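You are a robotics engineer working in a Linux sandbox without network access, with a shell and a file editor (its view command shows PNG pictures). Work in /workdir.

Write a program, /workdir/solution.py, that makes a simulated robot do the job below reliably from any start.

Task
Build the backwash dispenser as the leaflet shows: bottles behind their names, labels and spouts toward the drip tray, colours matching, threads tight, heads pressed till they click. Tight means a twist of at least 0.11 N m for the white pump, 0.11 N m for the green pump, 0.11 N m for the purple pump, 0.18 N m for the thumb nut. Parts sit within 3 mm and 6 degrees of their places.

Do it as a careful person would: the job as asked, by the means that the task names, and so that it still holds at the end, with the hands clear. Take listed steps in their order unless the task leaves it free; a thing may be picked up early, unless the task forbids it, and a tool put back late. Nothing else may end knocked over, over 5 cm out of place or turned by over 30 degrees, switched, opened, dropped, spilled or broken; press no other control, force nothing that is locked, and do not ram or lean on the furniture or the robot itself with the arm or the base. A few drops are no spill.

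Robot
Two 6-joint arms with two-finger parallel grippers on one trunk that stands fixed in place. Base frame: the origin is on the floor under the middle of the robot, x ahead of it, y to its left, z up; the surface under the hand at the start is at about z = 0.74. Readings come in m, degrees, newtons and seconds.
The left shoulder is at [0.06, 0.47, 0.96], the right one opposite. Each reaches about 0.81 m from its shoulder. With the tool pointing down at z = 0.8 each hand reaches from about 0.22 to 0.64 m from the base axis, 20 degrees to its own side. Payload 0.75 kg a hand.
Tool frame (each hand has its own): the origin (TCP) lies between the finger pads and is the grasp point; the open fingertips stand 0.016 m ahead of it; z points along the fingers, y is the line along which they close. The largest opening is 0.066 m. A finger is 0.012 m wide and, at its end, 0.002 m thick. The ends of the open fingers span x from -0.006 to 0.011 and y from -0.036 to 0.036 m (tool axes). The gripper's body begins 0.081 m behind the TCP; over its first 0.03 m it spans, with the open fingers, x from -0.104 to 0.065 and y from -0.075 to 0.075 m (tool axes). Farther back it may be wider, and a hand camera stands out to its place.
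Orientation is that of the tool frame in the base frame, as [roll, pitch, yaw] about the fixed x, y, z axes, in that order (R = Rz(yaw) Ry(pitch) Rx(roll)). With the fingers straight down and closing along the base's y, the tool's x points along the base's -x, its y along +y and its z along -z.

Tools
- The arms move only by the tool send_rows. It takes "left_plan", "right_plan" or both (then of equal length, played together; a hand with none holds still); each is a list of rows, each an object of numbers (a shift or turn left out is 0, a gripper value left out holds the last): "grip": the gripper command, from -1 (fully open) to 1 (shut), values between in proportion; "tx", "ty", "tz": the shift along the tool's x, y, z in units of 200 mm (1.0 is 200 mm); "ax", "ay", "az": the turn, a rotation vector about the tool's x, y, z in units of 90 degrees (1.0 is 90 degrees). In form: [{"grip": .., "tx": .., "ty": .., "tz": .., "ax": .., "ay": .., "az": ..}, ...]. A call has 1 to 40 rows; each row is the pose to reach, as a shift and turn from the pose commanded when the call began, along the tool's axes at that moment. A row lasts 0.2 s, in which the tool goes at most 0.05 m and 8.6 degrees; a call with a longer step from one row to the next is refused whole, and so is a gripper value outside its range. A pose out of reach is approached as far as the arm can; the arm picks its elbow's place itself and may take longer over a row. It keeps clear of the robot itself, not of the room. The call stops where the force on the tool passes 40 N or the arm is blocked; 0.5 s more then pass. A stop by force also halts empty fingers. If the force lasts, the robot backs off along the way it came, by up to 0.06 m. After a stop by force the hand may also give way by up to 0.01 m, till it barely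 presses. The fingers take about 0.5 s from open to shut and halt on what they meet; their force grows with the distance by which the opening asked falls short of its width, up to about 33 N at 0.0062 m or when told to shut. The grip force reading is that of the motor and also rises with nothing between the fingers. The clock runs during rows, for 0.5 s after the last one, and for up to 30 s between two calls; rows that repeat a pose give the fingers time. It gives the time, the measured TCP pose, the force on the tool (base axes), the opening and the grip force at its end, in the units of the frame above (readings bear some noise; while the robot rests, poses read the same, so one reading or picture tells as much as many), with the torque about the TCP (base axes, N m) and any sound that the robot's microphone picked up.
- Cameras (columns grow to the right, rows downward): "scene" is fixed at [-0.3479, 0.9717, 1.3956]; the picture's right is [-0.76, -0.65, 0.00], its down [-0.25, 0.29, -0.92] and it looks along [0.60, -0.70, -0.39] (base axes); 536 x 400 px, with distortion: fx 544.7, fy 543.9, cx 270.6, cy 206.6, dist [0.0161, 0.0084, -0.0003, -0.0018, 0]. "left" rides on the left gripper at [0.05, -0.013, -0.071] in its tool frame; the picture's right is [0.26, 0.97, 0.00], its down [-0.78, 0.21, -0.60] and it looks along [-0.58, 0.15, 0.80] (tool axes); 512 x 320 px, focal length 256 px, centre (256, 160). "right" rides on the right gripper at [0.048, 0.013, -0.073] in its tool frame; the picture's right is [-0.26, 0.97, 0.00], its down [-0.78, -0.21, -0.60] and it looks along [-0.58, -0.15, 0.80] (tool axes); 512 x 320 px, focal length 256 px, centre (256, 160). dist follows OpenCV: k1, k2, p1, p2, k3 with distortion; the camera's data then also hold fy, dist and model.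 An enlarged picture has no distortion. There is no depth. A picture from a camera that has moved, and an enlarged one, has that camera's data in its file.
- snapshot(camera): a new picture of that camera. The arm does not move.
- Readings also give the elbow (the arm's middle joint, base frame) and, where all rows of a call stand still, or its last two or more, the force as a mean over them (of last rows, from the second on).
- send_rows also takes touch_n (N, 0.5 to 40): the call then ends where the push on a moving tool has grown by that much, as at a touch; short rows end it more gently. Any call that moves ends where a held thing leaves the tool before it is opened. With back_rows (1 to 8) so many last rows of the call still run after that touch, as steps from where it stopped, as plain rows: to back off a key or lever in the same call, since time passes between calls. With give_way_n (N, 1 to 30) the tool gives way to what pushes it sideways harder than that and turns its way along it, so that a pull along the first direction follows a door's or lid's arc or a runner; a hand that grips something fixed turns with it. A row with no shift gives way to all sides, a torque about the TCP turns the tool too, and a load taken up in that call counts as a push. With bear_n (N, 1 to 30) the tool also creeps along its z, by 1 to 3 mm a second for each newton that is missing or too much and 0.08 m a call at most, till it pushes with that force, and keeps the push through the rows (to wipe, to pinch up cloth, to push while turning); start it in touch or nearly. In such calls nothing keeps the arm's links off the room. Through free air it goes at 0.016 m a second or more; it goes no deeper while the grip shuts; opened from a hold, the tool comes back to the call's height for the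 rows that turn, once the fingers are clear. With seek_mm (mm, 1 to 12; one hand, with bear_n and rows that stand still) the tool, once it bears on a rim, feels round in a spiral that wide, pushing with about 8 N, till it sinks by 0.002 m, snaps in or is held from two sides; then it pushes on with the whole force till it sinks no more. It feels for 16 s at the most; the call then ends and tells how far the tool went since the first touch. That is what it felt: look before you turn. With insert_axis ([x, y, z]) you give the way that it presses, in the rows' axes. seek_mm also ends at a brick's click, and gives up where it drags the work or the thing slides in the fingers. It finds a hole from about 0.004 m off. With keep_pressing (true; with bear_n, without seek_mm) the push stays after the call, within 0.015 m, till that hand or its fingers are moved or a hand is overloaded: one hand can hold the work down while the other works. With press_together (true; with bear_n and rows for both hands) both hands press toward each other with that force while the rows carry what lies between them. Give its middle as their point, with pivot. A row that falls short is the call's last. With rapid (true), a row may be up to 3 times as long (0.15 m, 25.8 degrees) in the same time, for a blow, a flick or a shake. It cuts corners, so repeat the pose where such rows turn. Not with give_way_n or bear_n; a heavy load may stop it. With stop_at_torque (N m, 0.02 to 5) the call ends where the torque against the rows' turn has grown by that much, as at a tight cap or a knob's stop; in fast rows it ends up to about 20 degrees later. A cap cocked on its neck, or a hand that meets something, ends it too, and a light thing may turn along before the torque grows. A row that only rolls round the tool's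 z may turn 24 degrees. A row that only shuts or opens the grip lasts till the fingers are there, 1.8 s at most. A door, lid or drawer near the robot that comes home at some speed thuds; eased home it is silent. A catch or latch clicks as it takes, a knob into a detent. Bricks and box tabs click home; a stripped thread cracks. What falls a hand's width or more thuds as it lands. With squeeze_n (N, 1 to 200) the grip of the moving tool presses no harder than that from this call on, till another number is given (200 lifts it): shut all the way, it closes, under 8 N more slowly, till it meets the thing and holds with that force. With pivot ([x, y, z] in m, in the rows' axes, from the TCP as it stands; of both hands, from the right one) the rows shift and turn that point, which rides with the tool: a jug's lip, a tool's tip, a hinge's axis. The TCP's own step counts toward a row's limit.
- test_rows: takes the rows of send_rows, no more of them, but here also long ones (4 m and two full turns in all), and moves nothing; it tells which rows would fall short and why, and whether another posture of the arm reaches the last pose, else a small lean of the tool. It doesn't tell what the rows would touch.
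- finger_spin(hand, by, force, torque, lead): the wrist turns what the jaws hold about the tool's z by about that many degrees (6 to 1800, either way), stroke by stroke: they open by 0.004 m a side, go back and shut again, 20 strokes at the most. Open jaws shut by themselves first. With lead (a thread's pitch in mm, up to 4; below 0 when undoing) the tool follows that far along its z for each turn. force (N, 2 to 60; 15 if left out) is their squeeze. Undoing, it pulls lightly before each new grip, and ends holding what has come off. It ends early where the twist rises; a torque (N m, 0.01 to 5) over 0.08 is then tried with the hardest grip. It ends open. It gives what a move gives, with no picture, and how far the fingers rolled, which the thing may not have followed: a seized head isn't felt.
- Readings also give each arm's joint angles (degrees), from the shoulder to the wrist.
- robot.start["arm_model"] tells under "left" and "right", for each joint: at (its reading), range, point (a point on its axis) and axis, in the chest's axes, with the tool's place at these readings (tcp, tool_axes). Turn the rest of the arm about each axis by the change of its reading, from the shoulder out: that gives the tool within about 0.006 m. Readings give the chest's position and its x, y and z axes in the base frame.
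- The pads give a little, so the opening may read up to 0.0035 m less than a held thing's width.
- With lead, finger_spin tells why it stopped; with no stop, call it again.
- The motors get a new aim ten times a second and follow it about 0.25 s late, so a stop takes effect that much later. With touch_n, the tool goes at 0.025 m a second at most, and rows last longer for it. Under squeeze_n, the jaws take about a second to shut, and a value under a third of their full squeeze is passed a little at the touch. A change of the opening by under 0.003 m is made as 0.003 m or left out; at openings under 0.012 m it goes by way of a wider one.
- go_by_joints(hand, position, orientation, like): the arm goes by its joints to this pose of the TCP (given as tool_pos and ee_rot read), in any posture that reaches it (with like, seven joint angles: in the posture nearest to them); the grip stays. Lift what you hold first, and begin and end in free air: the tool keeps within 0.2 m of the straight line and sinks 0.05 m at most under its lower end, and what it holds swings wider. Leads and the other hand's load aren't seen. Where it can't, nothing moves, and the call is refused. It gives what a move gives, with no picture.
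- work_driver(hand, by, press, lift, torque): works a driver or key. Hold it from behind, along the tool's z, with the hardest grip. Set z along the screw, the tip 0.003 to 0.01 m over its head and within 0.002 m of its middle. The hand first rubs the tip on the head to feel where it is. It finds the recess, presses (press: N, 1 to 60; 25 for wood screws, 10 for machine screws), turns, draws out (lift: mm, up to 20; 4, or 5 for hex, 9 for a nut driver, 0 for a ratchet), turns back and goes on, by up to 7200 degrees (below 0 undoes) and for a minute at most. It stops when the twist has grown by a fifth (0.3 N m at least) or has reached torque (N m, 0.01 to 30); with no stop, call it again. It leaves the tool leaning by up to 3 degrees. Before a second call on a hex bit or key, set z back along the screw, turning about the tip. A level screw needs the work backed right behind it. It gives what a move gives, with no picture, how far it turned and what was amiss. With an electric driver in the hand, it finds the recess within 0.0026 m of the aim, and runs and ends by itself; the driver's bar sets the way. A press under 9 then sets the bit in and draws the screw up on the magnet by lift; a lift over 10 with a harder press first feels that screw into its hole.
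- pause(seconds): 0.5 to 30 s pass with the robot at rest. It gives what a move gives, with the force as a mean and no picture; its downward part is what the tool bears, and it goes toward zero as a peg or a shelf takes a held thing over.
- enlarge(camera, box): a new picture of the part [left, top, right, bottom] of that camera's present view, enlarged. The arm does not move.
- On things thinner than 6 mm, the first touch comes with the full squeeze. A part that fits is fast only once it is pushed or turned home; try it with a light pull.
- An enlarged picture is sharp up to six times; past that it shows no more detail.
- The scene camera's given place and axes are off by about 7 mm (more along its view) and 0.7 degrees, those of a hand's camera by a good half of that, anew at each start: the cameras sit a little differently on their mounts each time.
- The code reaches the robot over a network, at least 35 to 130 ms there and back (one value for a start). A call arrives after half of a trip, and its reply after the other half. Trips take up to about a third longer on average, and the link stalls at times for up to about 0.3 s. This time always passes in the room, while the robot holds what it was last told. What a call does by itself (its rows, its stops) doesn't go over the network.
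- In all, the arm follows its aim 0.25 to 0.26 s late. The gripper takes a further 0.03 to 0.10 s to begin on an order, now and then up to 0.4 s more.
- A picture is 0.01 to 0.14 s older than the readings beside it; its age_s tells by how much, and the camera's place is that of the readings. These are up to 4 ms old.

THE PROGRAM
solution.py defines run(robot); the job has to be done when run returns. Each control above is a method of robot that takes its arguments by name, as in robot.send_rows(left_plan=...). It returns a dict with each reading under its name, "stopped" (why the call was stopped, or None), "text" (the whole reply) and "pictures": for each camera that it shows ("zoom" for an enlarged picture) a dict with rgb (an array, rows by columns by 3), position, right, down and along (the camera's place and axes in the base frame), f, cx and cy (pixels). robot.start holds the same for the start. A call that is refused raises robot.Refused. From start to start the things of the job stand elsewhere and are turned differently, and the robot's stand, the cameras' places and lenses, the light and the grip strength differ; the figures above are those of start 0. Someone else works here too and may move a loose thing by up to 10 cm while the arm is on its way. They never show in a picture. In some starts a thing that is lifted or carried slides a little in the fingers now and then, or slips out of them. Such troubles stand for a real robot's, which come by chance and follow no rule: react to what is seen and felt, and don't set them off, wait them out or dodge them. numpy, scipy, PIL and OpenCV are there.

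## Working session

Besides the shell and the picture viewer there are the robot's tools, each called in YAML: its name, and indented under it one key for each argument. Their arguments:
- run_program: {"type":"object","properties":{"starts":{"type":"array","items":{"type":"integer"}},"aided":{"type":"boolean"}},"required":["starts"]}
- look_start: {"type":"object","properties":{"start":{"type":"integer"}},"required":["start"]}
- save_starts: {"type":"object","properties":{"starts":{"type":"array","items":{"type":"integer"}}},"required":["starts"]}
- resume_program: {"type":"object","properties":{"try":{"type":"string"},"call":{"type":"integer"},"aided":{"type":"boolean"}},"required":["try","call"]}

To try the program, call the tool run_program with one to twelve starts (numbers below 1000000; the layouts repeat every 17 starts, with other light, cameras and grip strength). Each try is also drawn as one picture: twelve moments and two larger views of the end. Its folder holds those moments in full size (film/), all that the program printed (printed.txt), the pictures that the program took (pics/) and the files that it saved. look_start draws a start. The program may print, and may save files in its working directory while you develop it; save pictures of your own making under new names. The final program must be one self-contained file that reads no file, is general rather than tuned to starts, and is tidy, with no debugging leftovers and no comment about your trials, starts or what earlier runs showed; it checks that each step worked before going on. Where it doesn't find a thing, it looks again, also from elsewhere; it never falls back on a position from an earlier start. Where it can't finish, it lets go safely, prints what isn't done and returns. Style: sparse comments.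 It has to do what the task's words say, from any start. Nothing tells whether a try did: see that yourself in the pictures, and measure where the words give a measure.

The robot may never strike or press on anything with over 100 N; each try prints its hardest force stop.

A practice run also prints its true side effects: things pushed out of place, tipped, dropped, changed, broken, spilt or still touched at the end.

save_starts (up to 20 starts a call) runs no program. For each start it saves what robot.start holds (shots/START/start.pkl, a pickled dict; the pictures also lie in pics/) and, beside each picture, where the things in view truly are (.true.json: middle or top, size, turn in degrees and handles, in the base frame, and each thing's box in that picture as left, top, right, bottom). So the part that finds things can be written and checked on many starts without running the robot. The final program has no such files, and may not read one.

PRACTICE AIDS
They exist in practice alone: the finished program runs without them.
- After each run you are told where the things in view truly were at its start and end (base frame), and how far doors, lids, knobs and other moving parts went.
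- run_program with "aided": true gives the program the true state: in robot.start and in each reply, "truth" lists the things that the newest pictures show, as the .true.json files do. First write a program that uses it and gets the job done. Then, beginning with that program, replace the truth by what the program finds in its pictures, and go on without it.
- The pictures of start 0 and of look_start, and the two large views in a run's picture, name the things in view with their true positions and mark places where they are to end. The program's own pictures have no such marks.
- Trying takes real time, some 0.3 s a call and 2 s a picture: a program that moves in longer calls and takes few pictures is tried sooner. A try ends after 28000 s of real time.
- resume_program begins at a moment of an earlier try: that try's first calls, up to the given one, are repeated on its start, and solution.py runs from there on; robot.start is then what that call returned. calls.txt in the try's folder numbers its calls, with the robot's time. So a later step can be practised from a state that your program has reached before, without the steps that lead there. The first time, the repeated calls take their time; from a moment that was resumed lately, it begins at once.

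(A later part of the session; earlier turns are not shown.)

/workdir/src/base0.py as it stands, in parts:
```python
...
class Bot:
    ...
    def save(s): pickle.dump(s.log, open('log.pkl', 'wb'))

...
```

run_program:
  starts: [2,5,9]
  aided: true

```text
start 2: the program ran to its end; ended at 177 s after 138 calls; force stops 0; side effects: none; picture: runs/005_start2/film.png
truly, at the start (base frame, m): shampoo refill bottle middle [0.517, 0.334, 0.802], turned -85.0 degrees; conditioner refill bottle middle [0.525, 0.501, 0.802], turned -10.0 degrees; toner refill bottle middle [0.532, 0.232, 0.802], turned -130.0 degrees; locking bar middle [0.648, 0.342, 0.758], turned -93.0 degrees; drip tray middle [0.433, -0.097, 0.749], turned 82.0 degrees; drip grid middle [0.371, 0.336, 0.755], turned 88.0 degrees; white pump middle [0.41, -0.349, 0.752], turned 175.0 degrees; white pump head middle [0.497, -0.28, 0.749], turned -78.0 degrees; green pump middle [0.383, -0.25, 0.752], turned 148.0 degrees; green pump head middle [0.495, -0.416, 0.749], turned 27.0 degrees; purple pump middle [0.645, -0.273, 0.756], turned -93.0 degrees; purple pump head middle [0.533, -0.194, 0.749], turned 54.0 degrees; thumb nut middle [0.358, -0.361, 0.748], turned 86.0 degrees; thumb nut middle [0.345, -0.423, 0.748], turned 5.0 degrees; dispenser stand middle [0.574, 0.021, 0.804], turned -93.0 degrees; pump holder middle [0.613, -0.282, 0.796], turned -93.0 degrees
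truly, at the end (base frame, m): shampoo refill bottle middle [0.517, 0.334, 0.802], turned -85.0 degrees; conditioner refill bottle middle [0.525, 0.501, 0.802], turned -10.0 degrees; toner refill bottle middle [0.532, 0.232, 0.802], turned -130.0 degrees; locking bar middle [0.648, 0.342, 0.758], turned -93.0 degrees; drip tray middle [0.433, -0.097, 0.749], turned 82.0 degrees; drip grid middle [0.371, 0.336, 0.755], turned 88.0 degrees; white pump middle [0.41, -0.349, 0.752], turned 175.0 degrees; white pump head middle [0.497, -0.28, 0.749], turned -78.0 degrees; green pump middle [0.383, -0.25, 0.752], turned 148.0 degrees; green pump head middle [0.495, -0.416, 0.749], turned 27.0 degrees; purple pump middle [0.645, -0.273, 0.756], turned -93.0 degrees; purple pump head middle [0.533, -0.194, 0.749], turned 54.0 degrees; thumb nut middle [0.358, -0.361, 0.748], turned 86.0 degrees; thumb nut middle [0.345, -0.423, 0.748], turned 5.0 degrees; bar rest middle [0.648, 0.342, 0.747], turned -93.0 degrees; dispenser stand middle [0.574, 0.021, 0.804], turned -93.0 degrees
t0 5506.363300323486
left [[0.2564, -0.777, -0.5751, 0.0478], [0.9666, 0.2058, 0.1529, -0.0123], [-0.0004, -0.595, 0.8037, -0.0728], [0.0, 0.0, 0.0, 1.0]] [-44.78320154  24.2045642   76.70574302   0.08170455  80.43261994
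 -44.58987134] [-44.7  24.3  76.6  -0.   80.5 -44.5]
right [[-0.2556, -0.7769, -0.5754, 0.0479], [0.9667, -0.2048, -0.1531, 0.0129], [0.0011, -0.5955, 0.8035, -0.072], [0.0, 0.0, 0.0, 1.0]] [ 4.12044525e+01  9.64637791e+00  8.06302424e+01 -1.32849320e-02
  9.09274440e+01  4.09980937e+01] [41.2  9.8 80.5  0.  91.  40.9]
unreachable [0.51372289 0.00479156 0.99836897]
unreachable [ 0.49261813 -0.01043332  0.958193  ]
unreachable [0.48780457 0.03446888 0.958193  ]
unreachable [ 0.53646416 -0.00332286  1.00231234]
unreachable [0.48437363 0.02451808 0.98950065]
unreachable [0.56142068 0.03942333 1.07539628]
unreachable [ 0.50111128 -0.05198167  1.11124614]
unreachable [0.51352418 0.03684822 0.99767605]
unreachable [0.48792496 0.00710591 0.95750622]
unreachable [0.56110192 0.00232319 1.07472939]
unreachable [0.50082464 0.09376663 1.11057055]
unreachable [0.63410591 0.39247077 0.96745243]
unreachable [ 0.60720683 -0.27798817  0.99253417]
unreachable [ 0.60128629 -0.32591297  0.98733682]
134  left [0.4161, 0.2995, 0.9998] [-179.6, 0.2, 112.3] F [-4.5, 1.6, -0.8] T [-0.04, -0.02, 0.03] gap 0.0659 0.1 q [25.3, 7.7, 0.0, 91.8, 0.5, 80.6, -42.5] 
136  left [0.4173, 0.2994, 1.0002] [179.7, 0.4, 21.9] F [-4.0, 1.2, -0.4] T [0.03, 0.06, 0.0] gap 0.0659 0.0 q [25.3, 7.9, 0.0, 91.6, 0.5, 80.5, -132.9] 
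138  left [0.4183, 0.2991, 1.0005] [-179.4, -0.4, -159.0] F [-0.3, 0.5, -0.7] T [0.01, -0.06, -0.02] gap 0.0659 0.1 q [25.1, 7.9, 0.0, 91.4, 0.7, 80.5, 45.9] 
t 210.44543552398682

start 5: the program ran to its end; ended at 167 s after 130 calls; force stops 0; side effects: none; picture: runs/005_start5/film.png
truly, at the start (base frame, m): shampoo refill bottle middle [0.489, 0.361, 0.802], turned -104.0 degrees; conditioner refill bottle middle [0.412, 0.49, 0.802], turned -46.0 degrees; toner refill bottle middle [0.504, 0.281, 0.802], turned -77.0 degrees; locking bar middle [0.627, 0.368, 0.758], turned -90.0 degrees; drip tray middle [0.339, -0.11, 0.749], turned -80.0 degrees; drip grid middle [0.346, 0.184, 0.755], turned -99.0 degrees; white pump middle [0.656, -0.515, 0.755], turned -65.0 degrees; white pump head middle [0.414, -0.29, 0.749], turned -56.0 degrees; green pump middle [0.645, 0.09, 0.755], turned 112.0 degrees; green pump head middle [0.485, -0.429, 0.749], turned 4.0 degrees; purple pump middle [0.408, -0.001, 0.755], turned 93.0 degrees; purple pump head middle [0.553, -0.152, 0.749], turned -85.0 degrees; thumb nut middle [0.42, -0.209, 0.748], turned -56.0 degrees; thumb nut middle [0.364, -0.398, 0.748], turned 87.0 degrees; dispenser stand middle [0.537, 0.038, 0.804], turned -88.0 degrees; pump holder middle [0.627, -0.303, 0.796], turned -83.0 degrees
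truly, at the end (base frame, m): shampoo refill bottle middle [0.489, 0.361, 0.802], turned -104.0 degrees; conditioner refill bottle middle [0.412, 0.49, 0.802], turned -46.0 degrees; toner refill bottle middle [0.504, 0.281, 0.802], turned -77.0 degrees; locking bar middle [0.627, 0.368, 0.758], turned -90.0 degrees; drip tray middle [0.339, -0.11, 0.749], turned -80.0 degrees; drip grid middle [0.346, 0.184, 0.755], turned -99.0 degrees; white pump middle [0.656, -0.515, 0.755], turned -65.0 degrees; white pump head middle [0.414, -0.29, 0.749], turned -56.0 degrees; green pump middle [0.645, 0.09, 0.755], turned 112.0 degrees; green pump head middle [0.485, -0.429, 0.749], turned 4.0 degrees; purple pump middle [0.408, -0.001, 0.755], turned 93.0 degrees; purple pump head middle [0.553, -0.152, 0.749], turned -85.0 degrees; thumb nut middle [0.42, -0.209, 0.748], turned -56.0 degrees; thumb nut middle [0.364, -0.398, 0.748], turned 87.0 degrees; bar rest middle [0.627, 0.368, 0.747], turned -90.0 degrees; dispenser stand middle [0.537, 0.038, 0.804], turned -88.0 degrees
t0 5507.714445352554
left [[0.2567, -0.7752, -0.577, 0.0478], [0.9665, 0.2054, 0.1539, -0.0126], [-0.0008, -0.5972, 0.8021, -0.0727], [0.0, 0.0, 0.0, 1.0]] [-6.01740669e+01  1.43543817e+01  6.97741649e+01 -5.59734412e-02
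  9.71740844e+01 -5.99737059e+01] [-60.2  14.5  69.7  -0.   97.2 -59.9]
right [[-0.2553, -0.7764, -0.5761, 0.0479], [0.9669, -0.2054, -0.1519, 0.0128], [-0.0003, -0.5957, 0.8032, -0.0723], [0.0, 0.0, 0.0, 1.0]] [ 5.13064901e+01  1.28768280e+01  8.18140637e+01 -5.31607844e-03
  8.65896968e+01  5.10998840e+01] [51.3 13.  81.7  0.1 86.6 51. ]
unreachable [0.47666218 0.02132399 0.99808743]
unreachable [0.4556036  0.00617081 0.95787475]
unreachable [0.45059405 0.05113331 0.95787475]
unreachable [0.49936399 0.01418042 1.00211676]
unreachable [0.44699369 0.0415731  0.98910797]
unreachable [0.52430194 0.05581718 1.07520224]
unreachable [ 0.46438002 -0.03557733  1.11094585]
unreachable [0.4758475  0.05414239 0.99747981]
unreachable [0.52321279 0.0196518  1.07470972]
unreachable [0.46313148 0.11153813 1.11026362]
unreachable [ 0.35839936 -0.39361288  0.94430237]
unreachable [0.6008403  0.10140414 0.94606308]
unreachable [0.63939936 0.09438712 0.95130237]
unreachable [0.63359586 0.0458403  0.94606308]
unreachable [ 0.62139936 -0.29861288  0.99230237]
unreachable [ 0.61559586 -0.3471597   0.98706308]
126  left [0.417, 0.3023, 0.9988] [-179.2, 0.3, 112.4] F [-3.0, 1.7, -1.6] T [0.05, 0.04, 0.01] gap 0.0659 0.0 q [24.8, 7.8, 0.0, 91.9, 0.7, 80.7, -43.0] 
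128  left [0.4182, 0.3012, 0.9987] [179.7, 0.8, 22.3] F [-2.8, 1.1, -0.6] T [0.0, -0.03, 0.01] gap 0.0659 0.0 q [24.8, 8.1, 0.0, 91.5, 0.7, 80.6, -133.0] 
130  left [0.4186, 0.3004, 0.9988] [-179.5, -0.7, -158.3] F [0.5, -0.3, -0.2] T [0.01, 0.05, -0.02] gap 0.0659 0.1 q [24.8, 8.1, 0.0, 91.5, 0.9, 80.5, 46.4] 
t 200.75608491897583

start 9: the program ran to its end; ended at 186 s after 150 calls; force stops 0; side effects: none; picture: runs/005_start9/film.png
truly, at the start (base frame, m): shampoo refill bottle middle [0.483, 0.363, 0.802], turned -84.0 degrees; conditioner refill bottle middle [0.483, 0.546, 0.802], turned -23.0 degrees; toner refill bottle middle [0.48, 0.273, 0.802], turned -72.0 degrees; locking bar middle [0.614, 0.373, 0.758], turned -92.0 degrees; drip tray middle [0.367, -0.073, 0.749], turned -92.0 degrees; drip grid middle [0.377, 0.164, 0.755], turned -104.0 degrees; white pump middle [0.412, -0.337, 0.755], turned 114.0 degrees; white pump head middle [0.475, -0.251, 0.749], turned -77.0 degrees; green pump middle [0.294, -0.184, 0.749], turned -144.0 degrees; green pump head middle [0.475, -0.337, 0.749], turned 168.0 degrees; purple pump middle [0.63, -0.149, 0.759], turned 85.0 degrees; purple pump head middle [0.507, -0.153, 0.749], turned 84.0 degrees; thumb nut middle [0.372, -0.38, 0.748], turned 178.0 degrees; thumb nut middle [0.314, -0.406, 0.748], turned 28.0 degrees; dispenser stand middle [0.546, 0.051, 0.804], turned -92.0 degrees; pump holder middle [0.591, -0.251, 0.796], turned -92.0 degrees
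truly, at the end (base frame, m): shampoo refill bottle middle [0.483, 0.363, 0.802], turned -84.0 degrees; conditioner refill bottle middle [0.483, 0.546, 0.802], turned -23.0 degrees; toner refill bottle middle [0.48, 0.273, 0.802], turned -72.0 degrees; locking bar middle [0.614, 0.373, 0.758], turned -92.0 degrees; drip tray middle [0.367, -0.073, 0.749], turned -92.0 degrees; drip grid middle [0.377, 0.164, 0.755], turned -104.0 degrees; white pump middle [0.412, -0.337, 0.755], turned 114.0 degrees; white pump head middle [0.475, -0.251, 0.749], turned -77.0 degrees; green pump middle [0.294, -0.184, 0.749], turned -144.0 degrees; green pump head middle [0.475, -0.337, 0.749], turned 168.0 degrees; purple pump middle [0.63, -0.149, 0.759], turned 85.0 degrees; purple pump head middle [0.507, -0.153, 0.749], turned 84.0 degrees; thumb nut middle [0.372, -0.38, 0.748], turned 178.0 degrees; thumb nut middle [0.314, -0.406, 0.748], turned 28.0 degrees; bar rest middle [0.614, 0.373, 0.747], turned -92.0 degrees; dispenser stand middle [0.546, 0.051, 0.804], turned -92.0 degrees
t0 5506.339651346207
left [[0.2554, -0.7754, -0.5776, 0.0485], [0.9669, 0.2044, 0.153, -0.0126], [-0.0006, -0.5977, 0.8018, -0.0728], [0.0, 0.0, 0.0, 1.0]] [-5.16569378e+01  1.64964227e+01  8.17383812e+01 -8.13064106e-02
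  8.31081116e+01 -5.14383810e+01] [-51.7  16.6  81.7  -0.1  83.1 -51.4]
right [[-0.2562, -0.7759, -0.5764, 0.0479], [0.9666, -0.206, -0.1526, 0.0131], [-0.0003, -0.5963, 0.8029, -0.0722], [0.0, 0.0, 0.0, 1.0]] [3.97710641e+01 4.10155188e+00 8.89900592e+01 3.57034369e-02
 8.80479886e+01 3.96639951e+01] [39.8  4.2 88.9  0.1 88.1 39.6]
unreachable [0.48565029 0.03416663 0.99807445]
unreachable [0.4646124  0.01900799 0.95785452]
unreachable [0.45952026 0.06398791 0.95785452]
unreachable [0.50829699 0.02732381 1.00212149]
unreachable [0.45584608 0.05456538 0.9890512 ]
unreachable [0.53324417 0.06867392 1.07520725]
unreachable [ 0.47337064 -0.02273372  1.11090943]
unreachable [0.48536488 0.06709211 0.99733033]
unreachable [0.53266782 0.03268384 1.07444335]
unreachable [0.47258045 0.12432833 1.11009704]
unreachable [ 0.30841025 -0.40144367  0.94430197]
146  left [0.4164, 0.3025, 1.0002] [-179.2, -0.1, 124.2] F [-3.3, 1.5, -1.4] T [0.02, 0.05, 0.09] gap 0.066 0.1 q [24.9, 7.8, 0.0, 91.7, 0.6, 81.0, -31.1] 
148  left [0.4193, 0.3014, 1.0] [179.7, 0.4, 34.2] F [-0.6, 0.3, 0.4] T [0.01, -0.02, 0.04] gap 0.066 0.1 q [24.9, 8.0, 0.0, 91.5, 0.5, 80.4, -121.0] 
150  left [0.4185, 0.3015, 0.9999] [-179.8, -0.6, -146.9] F [-2.1, 0.5, -0.6] T [-0.02, -0.04, -0.08] gap 0.066 0.1 q [24.9, 8.0, 0.0, 91.5, 0.6, 80.7, 57.9] 
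t 228.9913215637207
```

```bash
cd /workdir; for d in $(ls -d runs/* | tail -3); do echo $d; cat $d/printed.txt | cut -c1-250; done
```

```text
runs/005_start2
t0 5506.363300323486
left [[0.2564, -0.777, -0.5751, 0.0478], [0.9666, 0.2058, 0.1529, -0.0123], [-0.0004, -0.595, 0.8037, -0.0728], [0.0, 0.0, 0.0, 1.0]] [-44.78320154  24.2045642   76.70574302   0.08170455  80.43261994
 -44.58987134] [-44.7  24.3  76.6  -0.   80.5 -44.5]
right [[-0.2556, -0.7769, -0.5754, 0.0479], [0.9667, -0.2048, -0.1531, 0.0129], [0.0011, -0.5955, 0.8035, -0.072], [0.0, 0.0, 0.0, 1.0]] [ 4.12044525e+01  9.64637791e+00  8.06302424e+01 -1.32849320e-02
  9.09274440e+01  4.09980937e+01] [41.2  9.8 80.5  0.  91.  40.9]
unreachable [0.51372289 0.00479156 0.99836897]
unreachable [ 0.49261813 -0.01043332  0.958193  ]
unreachable [0.48780457 0.03446888 0.958193  ]
unreachable [ 0.53646416 -0.00332286  1.00231234]
unreachable [0.48437363 0.02451808 0.98950065]
unreachable [0.56142068 0.03942333 1.07539628]
unreachable [ 0.50111128 -0.05198167  1.11124614]
unreachable [0.51352418 0.03684822 0.99767605]
unreachable [0.48792496 0.00710591 0.95750622]
unreachable [0.56110192 0.00232319 1.07472939]
unreachable [0.50082464 0.09376663 1.11057055]
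unreachable [0.63410591 0.39247077 0.96745243]
unreachable [ 0.60720683 -0.27798817  0.99253417]
unreachable [ 0.60128629 -0.32591297  0.98733682]
134  left [0.4161, 0.2995, 0.9998] [-179.6, 0.2, 112.3] F [-4.5, 1.6, -0.8] T [-0.04, -0.02, 0.03] gap 0.0659 0.1 q [25.3, 7.7, 0.0, 91.8, 0.5, 80.6, -42.5] 
136  left [0.4173, 0.2994, 1.0002] [179.7, 0.4, 21.9] F [-4.0, 1.2, -0.4] T [0.03, 0.06, 0.0] gap 0.0659 0.0 q [25.3, 7.9, 0.0, 91.6, 0.5, 80.5, -132.9] 
138  left [0.4183, 0.2991, 1.0005] [-179.4, -0.4, -159.0] F [-0.3, 0.5, -0.7] T [0.01, -0.06, -0.02] gap 0.0659 0.1 q [25.1, 7.9, 0.0, 91.4, 0.7, 80.5, 45.9] 
t 210.44543552398682
runs/005_start5
t0 5507.714445352554
left [[0.2567, -0.7752, -0.577, 0.0478], [0.9665, 0.2054, 0.1539, -0.0126], [-0.0008, -0.5972, 0.8021, -0.0727], [0.0, 0.0, 0.0, 1.0]] [-6.01740669e+01  1.43543817e+01  6.97741649e+01 -5.59734412e-02
  9.71740844e+01 -5.99737059e+01] [-60.2  14.5  69.7  -0.   97.2 -59.9]
right [[-0.2553, -0.7764, -0.5761, 0.0479], [0.9669, -0.2054, -0.1519, 0.0128], [-0.0003, -0.5957, 0.8032, -0.0723], [0.0, 0.0, 0.0, 1.0]] [ 5.13064901e+01  1.28768280e+01  8.18140637e+01 -5.31607844e-03
  8.65896968e+01  5.10998840e+01] [51.3 13.  81.7  0.1 86.6 51. ]
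unreachable [0.47666218 0.02132399 0.99808743]
unreachable [0.4556036  0.00617081 0.95787475]
unreachable [0.45059405 0.05113331 0.95787475]
unreachable [0.49936399 0.01418042 1.00211676]
unreachable [0.44699369 0.0415731  0.98910797]
unreachable [0.52430194 0.05581718 1.07520224]
unreachable [ 0.46438002 -0.03557733  1.11094585]
unreachable [0.4758475  0.05414239 0.99747981]
unreachable [0.52321279 0.0196518  1.07470972]
unreachable [0.46313148 0.11153813 1.11026362]
unreachable [ 0.35839936 -0.39361288  0.94430237]
unreachable [0.6008403  0.10140414 0.94606308]
unreachable [0.63939936 0.09438712 0.95130237]
unreachable [0.63359586 0.0458403  0.94606308]
unreachable [ 0.62139936 -0.29861288  0.99230237]
unreachable [ 0.61559586 -0.3471597   0.98706308]
126  left [0.417, 0.3023, 0.9988] [-179.2, 0.3, 112.4] F [-3.0, 1.7, -1.6] T [0.05, 0.04, 0.01] gap 0.0659 0.0 q [24.8, 7.8, 0.0, 91.9, 0.7, 80.7, -43.0] 
128  left [0.4182, 0.3012, 0.9987] [179.7, 0.8, 22.3] F [-2.8, 1.1, -0.6] T [0.0, -0.03, 0.01] gap 0.0659 0.0 q [24.8, 8.1, 0.0, 91.5, 0.7, 80.6, -133.0] 
130  left [0.4186, 0.3004, 0.9988] [-179.5, -0.7, -158.3] F [0.5, -0.3, -0.2] T [0.01, 0.05, -0.02] gap 0.0659 0.1 q [24.8, 8.1, 0.0, 91.5, 0.9, 80.5, 46.4] 
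t 200.75608491897583
runs/005_start9
t0 5506.339651346207
left [[0.2554, -0.7754, -0.5776, 0.0485], [0.9669, 0.2044, 0.153, -0.0126], [-0.0006, -0.5977, 0.8018, -0.0728], [0.0, 0.0, 0.0, 1.0]] [-5.16569378e+01  1.64964227e+01  8.17383812e+01 -8.13064106e-02
  8.31081116e+01 -5.14383810e+01] [-51.7  16.6  81.7  -0.1  83.1 -51.4]
right [[-0.2562, -0.7759, -0.5764, 0.0479], [0.9666, -0.206, -0.1526, 0.0131], [-0.0003, -0.5963, 0.8029, -0.0722], [0.0, 0.0, 0.0, 1.0]] [3.97710641e+01 4.10155188e+00 8.89900592e+01 3.57034369e-02
 8.80479886e+01 3.96639951e+01] [39.8  4.2 88.9  0.1 88.1 39.6]
unreachable [0.48565029 0.03416663 0.99807445]
unreachable [0.4646124  0.01900799 0.95785452]
unreachable [0.45952026 0.06398791 0.95785452]
unreachable [0.50829699 0.02732381 1.00212149]
unreachable [0.45584608 0.05456538 0.9890512 ]
unreachable [0.53324417 0.06867392 1.07520725]
unreachable [ 0.47337064 -0.02273372  1.11090943]
unreachable [0.48536488 0.06709211 0.99733033]
unreachable [0.53266782 0.03268384 1.07444335]
unreachable [0.47258045 0.12432833 1.11009704]
unreachable [ 0.30841025 -0.40144367  0.94430197]
146  left [0.4164, 0.3025, 1.0002] [-179.2, -0.1, 124.2] F [-3.3, 1.5, -1.4] T [0.02, 0.05, 0.09] gap 0.066 0.1 q [24.9, 7.8, 0.0, 91.7, 0.6, 81.0, -31.1] 
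148  left [0.4193, 0.3014, 1.0] [179.7, 0.4, 34.2] F [-0.6, 0.3, 0.4] T [0.01, -0.02, 0.04] gap 0.066 0.1 q [24.9, 8.0, 0.0, 91.5, 0.5, 80.4, -121.0] 
150  left [0.4185, 0.3015, 0.9999] [-179.8, -0.6, -146.9] F [-2.1, 0.5, -0.6] T [-0.02, -0.04, -0.08] gap 0.066 0.1 q [24.9, 8.0, 0.0, 91.5, 0.6, 80.7, 57.9] 
t 228.9913215637207
```

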